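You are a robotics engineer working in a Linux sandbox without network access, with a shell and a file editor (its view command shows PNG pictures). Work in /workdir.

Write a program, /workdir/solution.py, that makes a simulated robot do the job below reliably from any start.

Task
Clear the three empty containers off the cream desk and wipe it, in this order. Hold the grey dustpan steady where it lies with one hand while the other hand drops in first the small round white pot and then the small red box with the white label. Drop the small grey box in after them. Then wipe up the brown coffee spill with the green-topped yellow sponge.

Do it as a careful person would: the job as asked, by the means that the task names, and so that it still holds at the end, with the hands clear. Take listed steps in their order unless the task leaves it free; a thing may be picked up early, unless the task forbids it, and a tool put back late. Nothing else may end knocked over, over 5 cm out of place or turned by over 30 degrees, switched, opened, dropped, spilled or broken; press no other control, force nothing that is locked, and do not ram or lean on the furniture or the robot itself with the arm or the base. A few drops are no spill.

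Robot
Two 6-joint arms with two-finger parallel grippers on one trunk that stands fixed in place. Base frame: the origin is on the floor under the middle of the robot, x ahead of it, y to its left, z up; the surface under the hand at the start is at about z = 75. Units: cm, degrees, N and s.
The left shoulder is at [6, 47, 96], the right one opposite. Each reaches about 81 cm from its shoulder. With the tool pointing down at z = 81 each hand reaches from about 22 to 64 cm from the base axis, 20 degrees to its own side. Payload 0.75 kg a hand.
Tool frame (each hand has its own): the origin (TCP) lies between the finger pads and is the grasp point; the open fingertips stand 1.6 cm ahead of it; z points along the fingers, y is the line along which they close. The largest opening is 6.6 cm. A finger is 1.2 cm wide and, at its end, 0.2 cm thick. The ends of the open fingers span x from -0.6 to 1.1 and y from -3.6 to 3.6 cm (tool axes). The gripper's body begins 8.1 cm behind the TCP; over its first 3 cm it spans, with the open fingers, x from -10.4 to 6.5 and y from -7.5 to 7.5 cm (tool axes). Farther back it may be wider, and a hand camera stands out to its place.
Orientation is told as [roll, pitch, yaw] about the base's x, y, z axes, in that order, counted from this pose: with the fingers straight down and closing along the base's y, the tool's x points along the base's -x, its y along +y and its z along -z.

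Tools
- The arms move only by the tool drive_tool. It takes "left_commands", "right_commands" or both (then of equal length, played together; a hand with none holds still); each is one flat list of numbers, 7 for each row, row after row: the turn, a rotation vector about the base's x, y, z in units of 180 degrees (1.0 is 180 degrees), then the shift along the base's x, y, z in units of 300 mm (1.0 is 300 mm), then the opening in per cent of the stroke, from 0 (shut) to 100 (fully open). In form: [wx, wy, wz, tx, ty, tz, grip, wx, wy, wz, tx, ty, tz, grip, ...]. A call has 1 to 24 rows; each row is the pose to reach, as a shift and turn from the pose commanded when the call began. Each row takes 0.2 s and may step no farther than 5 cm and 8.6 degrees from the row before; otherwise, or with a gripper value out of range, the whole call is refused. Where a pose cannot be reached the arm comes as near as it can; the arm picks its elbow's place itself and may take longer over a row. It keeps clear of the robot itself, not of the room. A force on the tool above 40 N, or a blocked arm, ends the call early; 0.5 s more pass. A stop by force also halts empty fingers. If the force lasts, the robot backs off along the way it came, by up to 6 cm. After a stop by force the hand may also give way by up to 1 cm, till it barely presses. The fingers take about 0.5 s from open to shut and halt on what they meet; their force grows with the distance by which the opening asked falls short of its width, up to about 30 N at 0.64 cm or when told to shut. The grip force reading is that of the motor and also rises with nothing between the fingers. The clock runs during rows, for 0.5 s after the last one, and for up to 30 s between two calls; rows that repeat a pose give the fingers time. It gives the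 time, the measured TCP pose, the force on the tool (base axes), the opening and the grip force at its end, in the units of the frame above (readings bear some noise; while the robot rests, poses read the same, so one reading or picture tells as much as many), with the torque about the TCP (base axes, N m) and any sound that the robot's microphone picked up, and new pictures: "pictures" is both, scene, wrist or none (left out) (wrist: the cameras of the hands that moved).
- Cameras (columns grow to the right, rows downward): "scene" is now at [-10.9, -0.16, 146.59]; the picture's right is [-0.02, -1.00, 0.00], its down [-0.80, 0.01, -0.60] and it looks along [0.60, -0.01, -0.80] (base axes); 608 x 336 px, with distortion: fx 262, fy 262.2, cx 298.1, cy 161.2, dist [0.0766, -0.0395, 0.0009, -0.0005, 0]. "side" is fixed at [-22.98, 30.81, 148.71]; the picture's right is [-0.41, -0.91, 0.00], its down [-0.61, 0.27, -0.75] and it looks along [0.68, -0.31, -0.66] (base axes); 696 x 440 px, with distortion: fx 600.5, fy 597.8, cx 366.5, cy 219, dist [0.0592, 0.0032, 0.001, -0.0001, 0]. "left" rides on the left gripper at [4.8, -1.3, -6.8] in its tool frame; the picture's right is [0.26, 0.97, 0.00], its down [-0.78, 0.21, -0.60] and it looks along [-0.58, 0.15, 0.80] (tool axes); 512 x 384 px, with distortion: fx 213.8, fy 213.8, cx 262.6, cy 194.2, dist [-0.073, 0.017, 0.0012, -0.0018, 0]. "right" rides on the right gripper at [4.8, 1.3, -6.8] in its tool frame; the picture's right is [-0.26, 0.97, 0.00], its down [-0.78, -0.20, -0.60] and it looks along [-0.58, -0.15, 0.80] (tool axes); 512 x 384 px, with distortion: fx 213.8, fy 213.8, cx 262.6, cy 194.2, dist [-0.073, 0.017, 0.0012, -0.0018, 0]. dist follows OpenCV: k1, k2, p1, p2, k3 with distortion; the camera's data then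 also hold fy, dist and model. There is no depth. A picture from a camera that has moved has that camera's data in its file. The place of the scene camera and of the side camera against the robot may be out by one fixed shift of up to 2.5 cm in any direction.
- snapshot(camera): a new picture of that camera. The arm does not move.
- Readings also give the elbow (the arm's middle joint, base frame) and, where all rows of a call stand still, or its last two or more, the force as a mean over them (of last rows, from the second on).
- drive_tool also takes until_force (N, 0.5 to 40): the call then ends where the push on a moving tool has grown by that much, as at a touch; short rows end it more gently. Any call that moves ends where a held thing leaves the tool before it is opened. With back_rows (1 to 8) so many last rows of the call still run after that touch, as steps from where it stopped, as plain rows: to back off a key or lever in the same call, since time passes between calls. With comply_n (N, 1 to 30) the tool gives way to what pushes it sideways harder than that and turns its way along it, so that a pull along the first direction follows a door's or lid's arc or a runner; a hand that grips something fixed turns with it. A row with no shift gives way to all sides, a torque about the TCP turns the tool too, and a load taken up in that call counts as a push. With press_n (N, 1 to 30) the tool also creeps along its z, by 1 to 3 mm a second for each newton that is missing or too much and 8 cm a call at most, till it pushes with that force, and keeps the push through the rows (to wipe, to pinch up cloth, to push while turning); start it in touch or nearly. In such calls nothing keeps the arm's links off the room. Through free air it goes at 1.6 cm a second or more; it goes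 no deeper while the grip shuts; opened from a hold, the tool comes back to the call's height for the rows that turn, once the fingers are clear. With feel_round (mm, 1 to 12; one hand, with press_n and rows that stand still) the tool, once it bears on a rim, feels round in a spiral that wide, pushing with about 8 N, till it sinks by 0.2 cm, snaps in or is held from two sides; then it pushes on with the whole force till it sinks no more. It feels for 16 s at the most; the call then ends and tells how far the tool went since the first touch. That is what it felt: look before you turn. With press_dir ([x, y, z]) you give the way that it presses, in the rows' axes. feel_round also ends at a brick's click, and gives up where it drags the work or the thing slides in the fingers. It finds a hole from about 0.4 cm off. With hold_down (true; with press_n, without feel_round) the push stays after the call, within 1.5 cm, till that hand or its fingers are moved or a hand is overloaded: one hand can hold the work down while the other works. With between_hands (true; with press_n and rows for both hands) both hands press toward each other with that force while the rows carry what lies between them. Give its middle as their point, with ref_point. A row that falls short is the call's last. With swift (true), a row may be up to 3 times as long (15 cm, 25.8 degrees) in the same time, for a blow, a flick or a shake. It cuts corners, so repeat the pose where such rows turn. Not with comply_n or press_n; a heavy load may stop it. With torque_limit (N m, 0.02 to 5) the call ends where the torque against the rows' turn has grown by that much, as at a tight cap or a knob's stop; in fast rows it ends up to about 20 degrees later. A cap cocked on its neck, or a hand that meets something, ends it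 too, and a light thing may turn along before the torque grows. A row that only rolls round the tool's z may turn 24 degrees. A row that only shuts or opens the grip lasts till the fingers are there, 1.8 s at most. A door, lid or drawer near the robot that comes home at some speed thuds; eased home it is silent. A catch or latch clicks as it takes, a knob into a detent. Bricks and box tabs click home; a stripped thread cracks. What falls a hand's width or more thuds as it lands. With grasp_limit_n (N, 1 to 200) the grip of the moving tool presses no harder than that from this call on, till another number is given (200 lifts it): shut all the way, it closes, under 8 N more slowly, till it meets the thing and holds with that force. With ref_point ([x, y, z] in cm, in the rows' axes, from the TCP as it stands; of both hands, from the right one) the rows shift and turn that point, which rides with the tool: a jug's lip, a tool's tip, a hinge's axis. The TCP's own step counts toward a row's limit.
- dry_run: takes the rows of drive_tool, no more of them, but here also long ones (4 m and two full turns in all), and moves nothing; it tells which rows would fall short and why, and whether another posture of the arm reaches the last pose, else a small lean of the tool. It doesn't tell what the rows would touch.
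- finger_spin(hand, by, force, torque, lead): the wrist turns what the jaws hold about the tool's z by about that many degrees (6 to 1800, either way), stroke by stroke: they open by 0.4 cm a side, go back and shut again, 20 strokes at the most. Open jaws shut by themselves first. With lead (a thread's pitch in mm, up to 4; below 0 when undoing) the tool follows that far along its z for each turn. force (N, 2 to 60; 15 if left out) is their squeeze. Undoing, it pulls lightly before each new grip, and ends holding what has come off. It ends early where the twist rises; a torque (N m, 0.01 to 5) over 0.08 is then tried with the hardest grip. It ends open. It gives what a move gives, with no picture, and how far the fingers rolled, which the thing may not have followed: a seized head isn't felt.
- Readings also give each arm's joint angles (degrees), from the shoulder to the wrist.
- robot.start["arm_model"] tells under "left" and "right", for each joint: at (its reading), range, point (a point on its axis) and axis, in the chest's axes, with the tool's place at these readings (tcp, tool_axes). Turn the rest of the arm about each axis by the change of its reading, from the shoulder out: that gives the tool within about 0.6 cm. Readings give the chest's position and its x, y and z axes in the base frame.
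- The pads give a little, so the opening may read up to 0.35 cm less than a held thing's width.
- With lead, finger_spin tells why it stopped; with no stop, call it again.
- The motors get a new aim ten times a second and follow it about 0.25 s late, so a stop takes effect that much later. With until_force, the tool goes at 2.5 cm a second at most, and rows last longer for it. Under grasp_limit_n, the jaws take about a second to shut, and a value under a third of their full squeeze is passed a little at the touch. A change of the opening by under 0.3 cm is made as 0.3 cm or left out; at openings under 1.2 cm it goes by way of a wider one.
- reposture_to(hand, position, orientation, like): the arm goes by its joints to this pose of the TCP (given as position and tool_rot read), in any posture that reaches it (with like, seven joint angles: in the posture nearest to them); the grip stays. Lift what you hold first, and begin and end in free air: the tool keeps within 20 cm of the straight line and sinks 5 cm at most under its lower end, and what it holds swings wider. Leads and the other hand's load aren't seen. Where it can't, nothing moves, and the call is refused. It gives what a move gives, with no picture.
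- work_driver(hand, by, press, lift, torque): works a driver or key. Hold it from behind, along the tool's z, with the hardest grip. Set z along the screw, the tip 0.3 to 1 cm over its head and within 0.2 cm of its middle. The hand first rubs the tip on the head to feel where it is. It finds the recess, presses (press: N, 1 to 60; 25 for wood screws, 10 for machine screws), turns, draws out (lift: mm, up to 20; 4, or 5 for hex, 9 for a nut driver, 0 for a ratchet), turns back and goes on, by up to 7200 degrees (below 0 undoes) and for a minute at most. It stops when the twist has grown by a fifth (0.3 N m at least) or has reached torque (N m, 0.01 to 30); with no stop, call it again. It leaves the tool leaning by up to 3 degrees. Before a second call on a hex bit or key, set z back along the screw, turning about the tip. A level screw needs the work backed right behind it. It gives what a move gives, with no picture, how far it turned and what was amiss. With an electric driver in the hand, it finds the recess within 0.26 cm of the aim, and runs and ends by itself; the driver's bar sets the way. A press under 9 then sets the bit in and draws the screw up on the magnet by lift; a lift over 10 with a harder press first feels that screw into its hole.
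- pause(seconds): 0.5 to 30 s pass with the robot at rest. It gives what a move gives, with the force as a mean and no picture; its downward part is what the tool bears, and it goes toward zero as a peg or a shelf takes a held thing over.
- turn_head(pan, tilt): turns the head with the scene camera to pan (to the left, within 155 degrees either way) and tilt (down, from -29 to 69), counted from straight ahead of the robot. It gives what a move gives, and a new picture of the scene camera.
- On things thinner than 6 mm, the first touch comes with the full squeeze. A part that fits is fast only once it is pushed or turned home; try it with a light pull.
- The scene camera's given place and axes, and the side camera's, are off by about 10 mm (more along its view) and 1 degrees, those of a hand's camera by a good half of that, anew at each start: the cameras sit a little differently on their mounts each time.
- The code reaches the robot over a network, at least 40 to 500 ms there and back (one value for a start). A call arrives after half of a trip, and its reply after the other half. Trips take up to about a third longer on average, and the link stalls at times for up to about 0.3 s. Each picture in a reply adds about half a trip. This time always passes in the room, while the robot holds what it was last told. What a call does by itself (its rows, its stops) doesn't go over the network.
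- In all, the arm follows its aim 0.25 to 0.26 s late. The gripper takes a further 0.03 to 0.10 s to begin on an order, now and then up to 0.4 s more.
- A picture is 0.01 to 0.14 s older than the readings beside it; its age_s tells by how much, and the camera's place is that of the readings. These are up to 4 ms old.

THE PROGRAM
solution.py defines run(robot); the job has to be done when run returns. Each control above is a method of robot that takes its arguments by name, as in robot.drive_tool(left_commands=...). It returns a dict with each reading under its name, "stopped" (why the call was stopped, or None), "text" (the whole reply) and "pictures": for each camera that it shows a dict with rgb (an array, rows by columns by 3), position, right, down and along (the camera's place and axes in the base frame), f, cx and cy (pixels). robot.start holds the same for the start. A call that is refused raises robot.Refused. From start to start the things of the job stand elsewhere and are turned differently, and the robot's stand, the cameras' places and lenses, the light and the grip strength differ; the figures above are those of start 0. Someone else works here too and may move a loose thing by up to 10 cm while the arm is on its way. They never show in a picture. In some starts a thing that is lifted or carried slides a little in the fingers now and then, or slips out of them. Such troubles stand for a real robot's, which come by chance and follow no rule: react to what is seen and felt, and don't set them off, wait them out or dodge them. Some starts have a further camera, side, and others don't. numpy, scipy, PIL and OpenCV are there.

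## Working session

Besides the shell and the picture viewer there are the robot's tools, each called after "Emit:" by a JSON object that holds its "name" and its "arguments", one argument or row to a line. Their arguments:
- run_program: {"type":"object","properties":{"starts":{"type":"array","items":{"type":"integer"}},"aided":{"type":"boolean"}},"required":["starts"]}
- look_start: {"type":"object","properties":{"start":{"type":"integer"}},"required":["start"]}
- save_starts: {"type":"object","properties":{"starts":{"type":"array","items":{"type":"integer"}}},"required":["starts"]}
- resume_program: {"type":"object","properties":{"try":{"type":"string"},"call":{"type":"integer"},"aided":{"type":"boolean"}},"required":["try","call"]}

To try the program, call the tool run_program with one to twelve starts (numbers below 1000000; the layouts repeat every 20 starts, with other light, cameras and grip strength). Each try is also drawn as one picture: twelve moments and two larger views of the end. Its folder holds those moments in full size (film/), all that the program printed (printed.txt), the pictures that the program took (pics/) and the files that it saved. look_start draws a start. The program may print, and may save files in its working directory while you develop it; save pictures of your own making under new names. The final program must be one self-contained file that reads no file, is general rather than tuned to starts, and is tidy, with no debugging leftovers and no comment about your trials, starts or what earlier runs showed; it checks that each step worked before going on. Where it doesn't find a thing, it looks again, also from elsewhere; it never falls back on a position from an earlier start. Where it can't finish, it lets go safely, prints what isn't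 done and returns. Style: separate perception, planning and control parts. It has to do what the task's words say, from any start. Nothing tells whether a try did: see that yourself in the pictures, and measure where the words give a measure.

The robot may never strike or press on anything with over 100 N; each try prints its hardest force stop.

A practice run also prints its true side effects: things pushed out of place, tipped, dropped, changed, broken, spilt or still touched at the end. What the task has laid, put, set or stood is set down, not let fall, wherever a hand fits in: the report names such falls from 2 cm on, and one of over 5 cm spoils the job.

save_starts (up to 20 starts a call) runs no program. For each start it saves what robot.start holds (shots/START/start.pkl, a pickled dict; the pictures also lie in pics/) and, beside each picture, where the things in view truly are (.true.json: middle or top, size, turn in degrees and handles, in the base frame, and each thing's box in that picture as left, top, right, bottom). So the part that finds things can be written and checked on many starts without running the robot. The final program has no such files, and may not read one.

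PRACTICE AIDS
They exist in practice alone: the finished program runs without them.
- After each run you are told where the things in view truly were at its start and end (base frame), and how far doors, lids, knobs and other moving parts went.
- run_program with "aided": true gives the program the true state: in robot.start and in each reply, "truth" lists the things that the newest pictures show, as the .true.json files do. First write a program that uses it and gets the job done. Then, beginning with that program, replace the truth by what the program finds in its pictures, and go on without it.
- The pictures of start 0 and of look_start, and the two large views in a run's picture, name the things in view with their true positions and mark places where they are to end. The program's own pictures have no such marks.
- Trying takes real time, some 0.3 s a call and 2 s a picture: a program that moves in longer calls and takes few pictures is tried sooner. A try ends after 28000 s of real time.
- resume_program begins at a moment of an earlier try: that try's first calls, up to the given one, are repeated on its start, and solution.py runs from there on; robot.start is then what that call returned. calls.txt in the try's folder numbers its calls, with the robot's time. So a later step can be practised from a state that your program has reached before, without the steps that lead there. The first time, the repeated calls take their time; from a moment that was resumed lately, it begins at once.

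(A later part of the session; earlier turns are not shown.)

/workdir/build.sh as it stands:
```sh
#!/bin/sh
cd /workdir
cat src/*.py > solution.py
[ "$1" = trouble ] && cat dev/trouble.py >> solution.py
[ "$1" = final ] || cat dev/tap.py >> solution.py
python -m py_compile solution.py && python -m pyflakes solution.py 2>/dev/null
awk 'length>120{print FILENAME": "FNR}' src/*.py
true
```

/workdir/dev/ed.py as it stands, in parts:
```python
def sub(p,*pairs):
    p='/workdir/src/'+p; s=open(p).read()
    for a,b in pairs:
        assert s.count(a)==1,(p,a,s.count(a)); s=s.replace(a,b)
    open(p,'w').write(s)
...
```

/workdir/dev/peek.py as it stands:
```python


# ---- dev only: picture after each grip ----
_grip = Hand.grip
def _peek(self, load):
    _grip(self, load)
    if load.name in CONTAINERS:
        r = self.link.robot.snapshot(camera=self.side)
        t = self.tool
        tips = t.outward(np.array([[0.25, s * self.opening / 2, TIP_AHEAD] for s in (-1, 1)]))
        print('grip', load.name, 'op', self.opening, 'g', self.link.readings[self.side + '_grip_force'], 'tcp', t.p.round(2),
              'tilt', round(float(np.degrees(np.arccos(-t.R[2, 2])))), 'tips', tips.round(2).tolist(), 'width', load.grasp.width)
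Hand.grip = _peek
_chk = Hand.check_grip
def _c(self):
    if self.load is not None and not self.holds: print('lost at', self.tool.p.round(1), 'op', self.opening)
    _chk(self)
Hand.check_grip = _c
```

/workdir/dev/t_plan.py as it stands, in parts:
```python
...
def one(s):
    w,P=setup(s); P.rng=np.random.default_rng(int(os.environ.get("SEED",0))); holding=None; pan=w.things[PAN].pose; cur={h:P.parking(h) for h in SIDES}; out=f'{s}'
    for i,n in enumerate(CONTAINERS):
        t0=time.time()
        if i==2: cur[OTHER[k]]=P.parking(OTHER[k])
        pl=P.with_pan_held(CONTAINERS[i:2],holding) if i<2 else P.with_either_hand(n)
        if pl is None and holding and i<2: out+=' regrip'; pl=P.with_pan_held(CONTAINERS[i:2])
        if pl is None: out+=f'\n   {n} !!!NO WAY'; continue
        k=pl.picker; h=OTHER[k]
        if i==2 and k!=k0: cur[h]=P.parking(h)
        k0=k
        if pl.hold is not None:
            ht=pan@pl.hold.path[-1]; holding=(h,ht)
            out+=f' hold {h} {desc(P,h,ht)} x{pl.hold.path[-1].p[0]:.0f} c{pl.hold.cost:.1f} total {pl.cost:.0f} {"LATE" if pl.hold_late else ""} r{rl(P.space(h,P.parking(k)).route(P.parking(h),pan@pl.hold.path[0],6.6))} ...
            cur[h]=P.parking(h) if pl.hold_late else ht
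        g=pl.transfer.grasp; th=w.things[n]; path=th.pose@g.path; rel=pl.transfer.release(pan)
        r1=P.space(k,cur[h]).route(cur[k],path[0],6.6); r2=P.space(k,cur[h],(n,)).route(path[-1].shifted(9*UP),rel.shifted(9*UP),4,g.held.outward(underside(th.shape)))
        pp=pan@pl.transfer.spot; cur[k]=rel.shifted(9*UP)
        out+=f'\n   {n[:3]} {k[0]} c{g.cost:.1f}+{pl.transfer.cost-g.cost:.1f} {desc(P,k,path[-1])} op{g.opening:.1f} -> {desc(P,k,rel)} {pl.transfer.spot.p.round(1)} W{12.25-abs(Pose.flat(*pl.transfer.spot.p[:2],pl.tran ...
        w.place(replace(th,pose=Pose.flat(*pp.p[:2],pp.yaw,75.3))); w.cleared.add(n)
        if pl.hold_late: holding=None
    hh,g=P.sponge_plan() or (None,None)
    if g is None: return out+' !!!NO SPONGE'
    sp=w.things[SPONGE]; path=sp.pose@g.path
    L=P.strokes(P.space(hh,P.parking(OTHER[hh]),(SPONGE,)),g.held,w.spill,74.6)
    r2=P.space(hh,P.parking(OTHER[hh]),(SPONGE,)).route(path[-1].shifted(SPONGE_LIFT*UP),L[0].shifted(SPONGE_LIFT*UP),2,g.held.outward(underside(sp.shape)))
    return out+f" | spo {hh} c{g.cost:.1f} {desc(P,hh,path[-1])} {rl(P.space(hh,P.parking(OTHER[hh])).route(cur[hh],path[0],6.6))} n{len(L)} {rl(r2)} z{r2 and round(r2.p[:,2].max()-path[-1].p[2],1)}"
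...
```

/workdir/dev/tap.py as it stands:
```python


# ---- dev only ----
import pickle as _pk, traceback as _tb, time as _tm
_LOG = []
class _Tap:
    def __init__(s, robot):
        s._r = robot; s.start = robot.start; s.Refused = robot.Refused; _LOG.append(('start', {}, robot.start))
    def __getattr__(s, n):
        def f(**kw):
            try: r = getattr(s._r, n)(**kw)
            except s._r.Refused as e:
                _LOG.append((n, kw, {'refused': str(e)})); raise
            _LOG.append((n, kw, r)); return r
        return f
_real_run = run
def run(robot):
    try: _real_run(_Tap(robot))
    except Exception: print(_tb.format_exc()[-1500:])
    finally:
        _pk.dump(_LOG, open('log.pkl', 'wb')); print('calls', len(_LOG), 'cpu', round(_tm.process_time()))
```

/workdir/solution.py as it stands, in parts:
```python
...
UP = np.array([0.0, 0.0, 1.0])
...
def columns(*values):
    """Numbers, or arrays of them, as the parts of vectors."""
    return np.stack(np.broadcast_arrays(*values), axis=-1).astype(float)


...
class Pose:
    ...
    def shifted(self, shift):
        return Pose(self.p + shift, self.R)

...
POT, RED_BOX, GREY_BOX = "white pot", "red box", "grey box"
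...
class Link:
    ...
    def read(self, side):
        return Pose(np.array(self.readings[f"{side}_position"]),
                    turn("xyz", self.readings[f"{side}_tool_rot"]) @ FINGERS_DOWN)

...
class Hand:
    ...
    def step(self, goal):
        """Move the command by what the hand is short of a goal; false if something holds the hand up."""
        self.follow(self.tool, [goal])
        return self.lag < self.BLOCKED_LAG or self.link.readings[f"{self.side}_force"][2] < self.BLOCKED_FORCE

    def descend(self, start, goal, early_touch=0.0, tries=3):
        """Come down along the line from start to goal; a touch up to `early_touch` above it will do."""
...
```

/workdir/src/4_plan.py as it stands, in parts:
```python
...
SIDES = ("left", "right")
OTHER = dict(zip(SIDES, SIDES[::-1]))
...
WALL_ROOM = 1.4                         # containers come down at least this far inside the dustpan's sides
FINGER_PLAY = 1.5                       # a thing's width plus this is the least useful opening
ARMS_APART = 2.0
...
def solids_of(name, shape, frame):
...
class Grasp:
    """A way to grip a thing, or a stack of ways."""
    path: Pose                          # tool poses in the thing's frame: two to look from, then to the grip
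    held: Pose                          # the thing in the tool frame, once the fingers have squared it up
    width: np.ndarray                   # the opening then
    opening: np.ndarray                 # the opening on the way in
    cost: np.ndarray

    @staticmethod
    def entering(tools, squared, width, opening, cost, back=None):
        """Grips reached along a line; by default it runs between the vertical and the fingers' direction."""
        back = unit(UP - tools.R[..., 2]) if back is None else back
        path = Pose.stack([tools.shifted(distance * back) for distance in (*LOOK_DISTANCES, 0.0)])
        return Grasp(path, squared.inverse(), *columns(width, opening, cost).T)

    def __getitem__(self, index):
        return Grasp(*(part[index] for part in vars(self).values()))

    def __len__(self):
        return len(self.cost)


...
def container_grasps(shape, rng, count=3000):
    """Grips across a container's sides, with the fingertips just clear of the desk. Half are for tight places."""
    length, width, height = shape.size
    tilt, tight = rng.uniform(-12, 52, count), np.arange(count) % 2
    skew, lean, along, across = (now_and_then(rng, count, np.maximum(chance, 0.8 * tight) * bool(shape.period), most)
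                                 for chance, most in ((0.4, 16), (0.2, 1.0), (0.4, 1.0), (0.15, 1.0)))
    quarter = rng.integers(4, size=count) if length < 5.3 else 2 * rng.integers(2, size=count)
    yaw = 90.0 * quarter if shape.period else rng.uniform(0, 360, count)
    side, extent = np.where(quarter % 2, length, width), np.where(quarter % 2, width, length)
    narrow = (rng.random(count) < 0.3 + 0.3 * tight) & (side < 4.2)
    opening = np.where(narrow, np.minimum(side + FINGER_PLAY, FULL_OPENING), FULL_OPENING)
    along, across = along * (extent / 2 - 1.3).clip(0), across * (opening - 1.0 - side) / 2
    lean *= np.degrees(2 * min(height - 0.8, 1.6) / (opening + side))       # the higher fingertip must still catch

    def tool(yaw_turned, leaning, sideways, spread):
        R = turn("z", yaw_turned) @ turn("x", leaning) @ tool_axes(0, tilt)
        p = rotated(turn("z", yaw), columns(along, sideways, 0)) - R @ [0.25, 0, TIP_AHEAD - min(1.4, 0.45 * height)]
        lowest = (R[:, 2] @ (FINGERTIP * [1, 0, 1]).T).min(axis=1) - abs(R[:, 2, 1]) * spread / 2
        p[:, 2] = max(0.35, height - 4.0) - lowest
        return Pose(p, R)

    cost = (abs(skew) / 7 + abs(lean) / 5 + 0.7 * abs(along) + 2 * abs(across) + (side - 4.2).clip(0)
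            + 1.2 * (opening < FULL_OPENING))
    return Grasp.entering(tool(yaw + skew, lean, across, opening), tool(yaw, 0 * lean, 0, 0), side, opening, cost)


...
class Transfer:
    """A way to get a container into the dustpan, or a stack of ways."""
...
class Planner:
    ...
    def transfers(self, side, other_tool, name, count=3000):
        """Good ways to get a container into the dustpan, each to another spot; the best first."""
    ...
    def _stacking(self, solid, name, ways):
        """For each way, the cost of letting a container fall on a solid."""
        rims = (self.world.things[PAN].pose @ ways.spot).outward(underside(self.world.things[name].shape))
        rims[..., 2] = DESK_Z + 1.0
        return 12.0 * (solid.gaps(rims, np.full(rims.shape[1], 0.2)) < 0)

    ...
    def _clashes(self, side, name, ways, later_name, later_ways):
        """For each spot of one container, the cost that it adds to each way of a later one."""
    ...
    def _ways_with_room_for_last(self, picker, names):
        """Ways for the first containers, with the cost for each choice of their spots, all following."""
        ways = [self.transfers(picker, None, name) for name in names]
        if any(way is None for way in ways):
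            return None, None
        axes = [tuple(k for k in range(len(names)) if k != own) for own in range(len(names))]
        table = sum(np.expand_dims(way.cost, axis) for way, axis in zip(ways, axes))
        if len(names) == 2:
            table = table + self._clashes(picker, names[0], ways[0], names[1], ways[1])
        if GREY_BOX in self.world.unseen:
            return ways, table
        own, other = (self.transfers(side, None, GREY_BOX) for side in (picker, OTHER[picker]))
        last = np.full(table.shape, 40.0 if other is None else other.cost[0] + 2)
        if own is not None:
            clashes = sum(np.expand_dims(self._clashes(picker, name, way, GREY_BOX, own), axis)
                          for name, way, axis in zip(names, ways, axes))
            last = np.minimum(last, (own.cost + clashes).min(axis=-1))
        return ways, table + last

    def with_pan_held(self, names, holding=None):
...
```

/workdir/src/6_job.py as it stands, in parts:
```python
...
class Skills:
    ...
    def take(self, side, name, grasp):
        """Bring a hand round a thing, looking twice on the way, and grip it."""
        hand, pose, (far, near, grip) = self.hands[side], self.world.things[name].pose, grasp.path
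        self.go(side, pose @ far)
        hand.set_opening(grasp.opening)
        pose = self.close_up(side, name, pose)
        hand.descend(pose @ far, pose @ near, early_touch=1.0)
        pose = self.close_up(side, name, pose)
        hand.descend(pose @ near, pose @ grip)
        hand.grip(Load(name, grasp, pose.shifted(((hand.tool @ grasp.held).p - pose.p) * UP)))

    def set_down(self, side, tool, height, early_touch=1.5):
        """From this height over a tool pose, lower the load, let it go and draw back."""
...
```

```bash
cd /workdir && cat dev/ed.py && python - <<'E'
import sys; sys.path.insert(0,'dev')
from ed import *
sub('src/4_plan.py','''FINGER_PLAY = 1.5 ''','''TIP_ROOM = 0.35                         # the open fingertips stop this far over the desk
FINGER_PLAY = 1.5 ''')
sub('src/4_plan.py','''    opening: np.ndarray                 # the opening on the way in
    cost: np.ndarray

    @staticmethod
    def entering(tools, squared, width, opening, cost, back=None):''','''    opening: np.ndarray                 # the opening on the way in
    sink: np.ndarray                    # how far the hand goes on down for the closing
    cost: np.ndarray

    @staticmethod
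    def entering(tools, squared, width, opening, cost, back=None, sink=0.0):''')
sub('src/4_plan.py','*columns(width, opening, cost).T)','*columns(width, opening, sink, cost).T)')
sub('src/4_plan.py','''    """Grips across a container's sides, with the fingertips just clear of the desk. Half are for tight places."""
''','''    """Grips across a container's sides, with the fingertips just clear of the desk. Half are for tight places.

    A leaning hand sinks until its higher fingertip is as low as that, or its lower one rests on the desk.
    """
''')
sub('src/4_plan.py','max(0.35, height - 4.0) - lowest','max(TIP_ROOM, height - 4.0) - lowest')
sub('src/4_plan.py','''    return Grasp.entering(tool(yaw + skew, lean, across, opening), tool(yaw, 0 * lean, 0, 0), side, opening, cost)
''','''    slope = abs(np.sin(np.radians(lean)))
    sink = np.minimum(slope * (opening + side) / 2, TIP_ROOM + slope * (opening - side) / 2)
    return Grasp.entering(tool(yaw + skew, lean, across, opening), tool(yaw, 0 * lean, 0, 0), side, opening, cost,
                          sink=sink)
''')
sub('src/6_job.py','''        hand.descend(pose @ near, pose @ grip)
''','''        hand.descend(pose @ near, pose @ grip)
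        if grasp.sink:
            hand.step((pose @ grip).shifted(-grasp.sink * UP))
''')
E
./build.sh final; cat src/*.py dev/peek.py dev/tap.py > solution.py; python -m py_compile solution.py; export OMP_NUM_THREADS=1 OPENBLAS_NUM_THREADS=1; python dev/t_plan.py 6 14
```

```text
def sub(p,*pairs):
    p='/workdir/src/'+p; s=open(p).read()
    for a,b in pairs:
        assert s.count(a)==1,(p,a,s.count(a)); s=s.replace(a,b)
    open(p,'w').write(s)
def between(p,a,b,new):
    p='/workdir/src/'+p; s=open(p).read(); i=s.index(a); j=s.index(b,i) if b else len(s); open(p,'w').write(s[:i]+new+s[j:])
6 hold left [66 55 45  0] x-8 c5.6 total 32  r20
   whi r c1.3+2.1 [ 67 -23  33   0] op6.6 -> [47 29 26  0] [ 4.  -2.2  1. ] W8.3 26 18 t6
   red r c0.5+0.9 [ 59 -39  10   0] op6.6 -> [53 41 10  0] [4.1 5.1 0.8] W3.5 33 21 t2
   gre l c7.9+20.4 [ 69 -29  38  11] op6.6 -> [68  1 38  0] [3.3 5.7 3.7] W3.3 20 9 t1 | spo left c0.7 [49 44  0  0] 11 n66 10 z3.5
14 hold left [ 73 -89  -9  41] x-12 c12.1 total 27  r22
   whi r c1.3+2.2 [68 -2 33  0] op6.6 -> [45 35 25  0] [ 6.5 -4.9  1. ] W5.7 19 11 t5
   red r c0.4+0.6 [57 39  1  0] op6.6 -> [ 46 -12   1   0] [4.7 3.5 0.8] W5.9 12 12 t1
   gre l c5.9+11.8 [ 64 -13  22  12] op6.6 -> [ 67 -12  32   0] [1.8 7.9 4. ] W1.7 19 15 t1 | spo left c0.7 [50  7  0  0] 12 n66 7 z3.5Traceback (most recent call last):
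  File "<stdin>", line 3, in <module>
  File "/workdir/dev/ed.py", line 2, in sub
    p='/workdir/src/'+p; s=open(p).read()
                           ~~~~^^^
FileNotFoundError: [Errno 2] No such file or directory: '/workdir/src/src/4_plan.py'
```

```bash
cd /workdir && python - <<'E'
import sys; sys.path.insert(0,'dev')
from ed import *
sub('4_plan.py',('''FINGER_PLAY = 1.5 ''','''TIP_ROOM = 0.35                         # the open fingertips stop this far over the desk
FINGER_PLAY = 1.5 '''),
('''    opening: np.ndarray                 # the opening on the way in
    cost: np.ndarray

    @staticmethod
    def entering(tools, squared, width, opening, cost, back=None):''','''    opening: np.ndarray                 # the opening on the way in
    sink: np.ndarray                    # how far the hand goes on down for the closing
    cost: np.ndarray

    @staticmethod
    def entering(tools, squared, width, opening, cost, back=None, sink=0.0):'''),
('*columns(width, opening, cost).T)','*columns(width, opening, sink, cost).T)'),
('''    """Grips across a container's sides, with the fingertips just clear of the desk. Half are for tight places."""
''','''    """Grips across a container's sides, with the fingertips just clear of the desk. Half are for tight places.

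    A leaning hand sinks until its higher fingertip is as low as that, or its lower one rests on the desk.
    """
'''),
('max(0.35, height - 4.0) - lowest','max(TIP_ROOM, height - 4.0) - lowest'),
('''    return Grasp.entering(tool(yaw + skew, lean, across, opening), tool(yaw, 0 * lean, 0, 0), side, opening, cost)
''','''    slope = abs(np.sin(np.radians(lean)))
    sink = np.minimum(slope * (opening + side) / 2, TIP_ROOM + slope * (opening - side) / 2)
    return Grasp.entering(tool(yaw + skew, lean, across, opening), tool(yaw, 0 * lean, 0, 0), side, opening, cost,
                          sink=sink)
'''))
sub('6_job.py',('''        hand.descend(pose @ near, pose @ grip)
''','''        hand.descend(pose @ near, pose @ grip)
        if grasp.sink:
            hand.step((pose @ grip).shifted(-grasp.sink * UP))
'''))
E
./build.sh final; cat src/*.py dev/peek.py dev/tap.py > solution.py; python -m py_compile solution.py; export OMP_NUM_THREADS=1 OPENBLAS_NUM_THREADS=1; SEED=1 python dev/t_plan.py 6 14;  SEED=2 python dev/t_plan.py 6 14; python dev/t_chain.py 31.314 31.306 29.214 28.114 20.66 20.54
```

```text
6 hold right [ 40 -75  29  14] x-11 c2.5 total 44  r17
   whi l c1.5+7.8 [53 28 36  0] op6.6 -> [ 66 -23  29   0] [1.3 8.5 1.5] W2.1 14 12 t6
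   red l c1.8+11.2 [50 79 14  0] op6.6 -> [71  5 37  0] [6.  5.8 3.1] W2.9 22 16 t2
   gre l c9.0+11.5 [ 70  49  38 -15] op6.6 -> [73 -7 44  0] [ 3.1 -0.   3.9] W9.2 10 13 t1 | spo left c0.7 [49 44  0  0] 13 n66 10 z3.5
14 hold left [ 73 -89  -9  41] x-12 c12.1 total 29  r22
   whi r c1.2+2.2 [68 -2 35  0] op6.6 -> [46 36 35  0] [5.6 1.9 0.8] W8.7 19 10 t5
   red r c0.3+0.8 [56 39 12  0] op6.6 -> [42 -3 12  0] [ 4.3 -5.4  1. ] W4.1 9 12 t2
   gre l c8.0+4.2 [ 64  68  31 -12] op6.6 -> [ 69 -13  31   0] [5.  7.5 0.8] W2.4 19 18 t1 | spo left c0.7 [50  7  0  0] 11 n66 7 z3.5
6 hold left [66 55 45  0] x-8 c5.6 total 32  r20
   whi r c1.4+2.2 [ 67 -23  35   0] op6.6 -> [54 35 30  0] [3.7 7.3 1. ] W3.3 26 17 t6
   red r c0.4+0.5 [ 59 -39  12   0] op6.6 -> [46 -9 12  0] [ 5.9 -4.6  0.8] W4.2 23 22 t1
   gre l c7.7+13.4 [ 70 -30  36  14] op6.6 -> [73 -2 45  0] [7.3 4.3 1.9] W4.8 21 9 t1 | spo left c0.7 [49 44  0  0] 12 n66 10 z3.5
14 hold left [ 73 -89  -9  41] x-12 c12.1 total 29  r22
   whi r c1.3+2.3 [68 -1 31  0] op6.6 -> [51 44 31  0] [6.6 8.2 0.8] W2.4 19 10 t5
   red r c0.3+0.5 [57 39  6  0] op6.6 -> [44  5  6  0] [ 5.9 -3.8  0.8] W5.2 7 12 t1
   gre l c6.7+11.4 [ 65 -11  21  13] op6.6 -> [71 -1 42  0] [1.4 3.2 3.9] W6.1 19 16 t1 | spo left c0.7 [50  7  0  0] 13 n66 7 z3.5
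31.314 l [1.5 8.2 1.4] W2.4 c41 | l [9.5 7.1 1.7] W1.4 c31 | l [5.2 2.6 3.9] W6.6 c19
31.314 l [7.1 8.1 0.8] W2.5 c39 | l [1.4 6.2 3.6] W2.3 c33 | l [8.5 3.4 3.7] W6.1 c22
31.306 l [6.7 8.7 1.6] W1.9 c46 | l [2.3 4.7 1.2] W4.0 c37 | l [ 2.2 -3.   3.9] W6.0 c24
31.306 l [1.7 8.2 1. ] W2.3 c44 | l [7.  5.  3.6] W3.6 c31 | l [1.9 1.2 3.7] W7.8 c21
29.214 l [3.9 8.6 0.8] W1.9 c41 | l [9.4 4.7 4.1] W3.6 c35 | l [5.2 2.6 3.9] W6.6 c20
29.214 l [6.4 8.4 0.8] W2.1 c40 | l [1.2 6.1 3.7] W2.3 c34 | l [6.5 1.4 4.1] W7.7 c22
28.114 l [8.5 8.1 1. ] W2.5 c40 | l [1.5 6.5 2.5] W2.2 c35 | l [6.5 1.7 4. ] W7.8 c24
28.114 l [7.1 8.1 0.8] W2.5 c42 | l [1.2 6.1 3.7] W2.3 c36 | l [8.5 3.4 3.7] W6.1 c26
20.66 l [7.7 8.1 1. ] W2.5 c48 | l [3.1 5.3 1.7] W3.5 c35 | l [ 2.2 -3.   3.9] W6.0 c24
20.66 l [1.6 7.7 1.7] W2.9 c46 | l [7.5 6.9 2.6] W1.9 c37 | l [2.3 0.8 4.1] W8.3 c22
20.54 l [2.5 8.  0.9] W2.6 c42 | l [8.6 6.  3.8] W2.4 c33 | l [3.7 1.9 3.7] W7.3 c20
20.54 l [7.6 8.2 0.8] W2.3 c40 | l [1.4 6.2 3.6] W2.3 c35 | l [8.5 3.4 3.7] W6.1 c25
```

```bash
cd /workdir && python - <<'E'
import sys; sys.path.insert(0,'dev')
from ed import *
sub('4_plan.py',('''        own, other = (self.transfers(side, None, GREY_BOX) for side in (picker, OTHER[picker]))
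        last = np.full(table.shape, 40.0 if other is None else other.cost[0] + 2)
        if own is not None:
            clashes = sum(np.expand_dims(self._clashes(picker, name, way, GREY_BOX, own), axis)
                          for name, way, axis in zip(names, ways, axes))
            last = np.minimum(last, (own.cost + clashes).min(axis=-1))
        return ways, table + last
''','''        last = np.full(table.shape, 40.0)
        for side in SIDES:
            last_ways = self.transfers(side, None, GREY_BOX)
            if last_ways is not None:
                clashes = sum(np.expand_dims(self._clashes(side, name, way, GREY_BOX, last_ways), axis)
                              for name, way, axis in zip(names, ways, axes))
                last = np.minimum(last, (last_ways.cost + clashes).min(axis=-1) + 2 * (side != picker))
        return ways, table + last
'''))
s=open('dev/t_plan.py').read()
if 'STACK' not in s:
    s=s.replace("        pp=pan@pl.transfer.spot;","        out+=''.join(' !!!STACK' for o in w.cleared if P._stacking(solids_of(o,w.things[o].shape,w.things[o].pose)[0],n,Transfer(None,pl.transfer.spot[None],None))[0])\n        pp=pan@pl.transfer.spot;")
    open('dev/t_plan.py','w').write(s)
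E
./build.sh final; cat src/*.py dev/peek.py dev/tap.py > solution.py; python -m py_compile solution.py; export OMP_NUM_THREADS=1 OPENBLAS_NUM_THREADS=1; for k in 0 1 2; do SEED=$k python dev/t_plan.py > /tmp/plan$k.txt; grep -c . /tmp/plan$k.txt; grep -E -B2 '!!!|regrip|LATE' /tmp/plan$k.txt; done; grep -A3 -E '^(6|14|15) ' /tmp/plan0.txt; cat /tmp/plan?.txt | grep -o ' t[0-9]*' | sort | uniq -c
```

```text
76
   red l c1.5+5.3 [ 52 -53  29   0] op6.6 -> [68 10 29  0] [2.1 5.4 1.3] W3.2 10 14 t3
   gre r c5.3+3.0 [70 38 36 -9] op6.6 -> [51 23 29  0] [ 7.8 -1.   1.1] W8.1 20 9 t2 | spo left c1.7 [ 48 -10   0   0] 19 n66 11 z3.5
8 hold left [ 63 -26  30   0] x-14 c1.2 total 37 LATE r18
76
   red l c0.7+10.4 [ 52 -55  13   0] op6.6 -> [68  7 35  0] [2.7 6.2 3.7] W2.4 10 14 t2
   gre r c5.4+2.6 [70 37 36 -8] op6.6 -> [50 43 31  0] [ 7.7 -1.   1. ] W8.6 20 9 t2 | spo left c1.7 [ 48 -10   0   0] 19 n66 11 z3.5
8 hold left [ 65 -25  30   0] x-11 c0.8 total 37 LATE r19
76
   red l c3.6+4.8 [ 52 -59  29   9] op6.6 -> [68 13 32  0] [2.3 6.2 1.9] W2.5 12 16 t2
   gre r c5.8+2.5 [69 36 33 -7] op6.6 -> [50 30 29  0] [ 7.6 -0.9  1.5] W8.4 20 9 t2 | spo left c1.7 [ 48 -10   0   0] 19 n66 11 z3.5
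8 hold left [ 63 -26  30   0] x-14 c1.2 total 37 LATE r18
6 hold left [66 55 45  0] x-8 c5.6 total 34  r20
   whi r c1.3+2.1 [ 67 -23  33   0] op6.6 -> [47 29 26  0] [ 4.  -2.2  1. ] W8.3 26 18 t7
   red r c0.4+2.3 [ 59 -39  11   0] op6.6 -> [55 32 11  0] [8.8 5.2 0.8] W3.3 24 16 t2
   gre l c9.2+8.8 [70 45 38 -9] op6.6 -> [69 31 39  0] [2.7 5.1 3.7] W4.2 21 9 t1 | spo left c0.7 [49 44  0  0] 11 n66 10 z3.5
--
14 hold left [ 73 -89  -9  41] x-12 c12.1 total 30  r22
   whi r c1.6+2.7 [68 13 30  0] op6.6 -> [ 48 -54  30   0] [7.4 1.1 0.8] W9.4 19 15 t6
   red r c0.3+0.7 [56 39  8  0] op6.6 -> [41 13  8  0] [ 3.  -5.7  0.8] W3.1 20 12 t2
   gre l c5.0+4.5 [ 64 -17  23  14] op6.6 -> [69 -2 32  0] [4.  7.2 1.2] W2.0 19 15 t1 | spo left c0.7 [50  7  0  0] 12 n66 7 z3.5
15 hold right [ 57 -55   0   0] x-12 c0.9 total 13  r16
   whi l c0.4+2.1 [ 61 -34  14   0] op6.6 -> [ 59 -19  14   0] [ 7.7 -7.5  0.8] W3.1 18 10 t4
   red l c0.9+2.5 [43 40 28  0] op6.6 -> [65 17 29  0] [8.4 3.6 0.9] W5.7 14 10 t2
   gre l c4.2+2.2 [ 67 -11  26   7] op6.6 -> [65  3 26  0] [ 3.3 -2.8  1.6] W6.3 17 14 t1 | spo left c1.2 [57 60  0  0] 14 n72 13 z3.5
     80  t
     64  t1
      2  t10
      1  t11
     73  t2
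     21  t3
     20  t4
     16  t5
     14  t6
      9  t7
      8  t8
```

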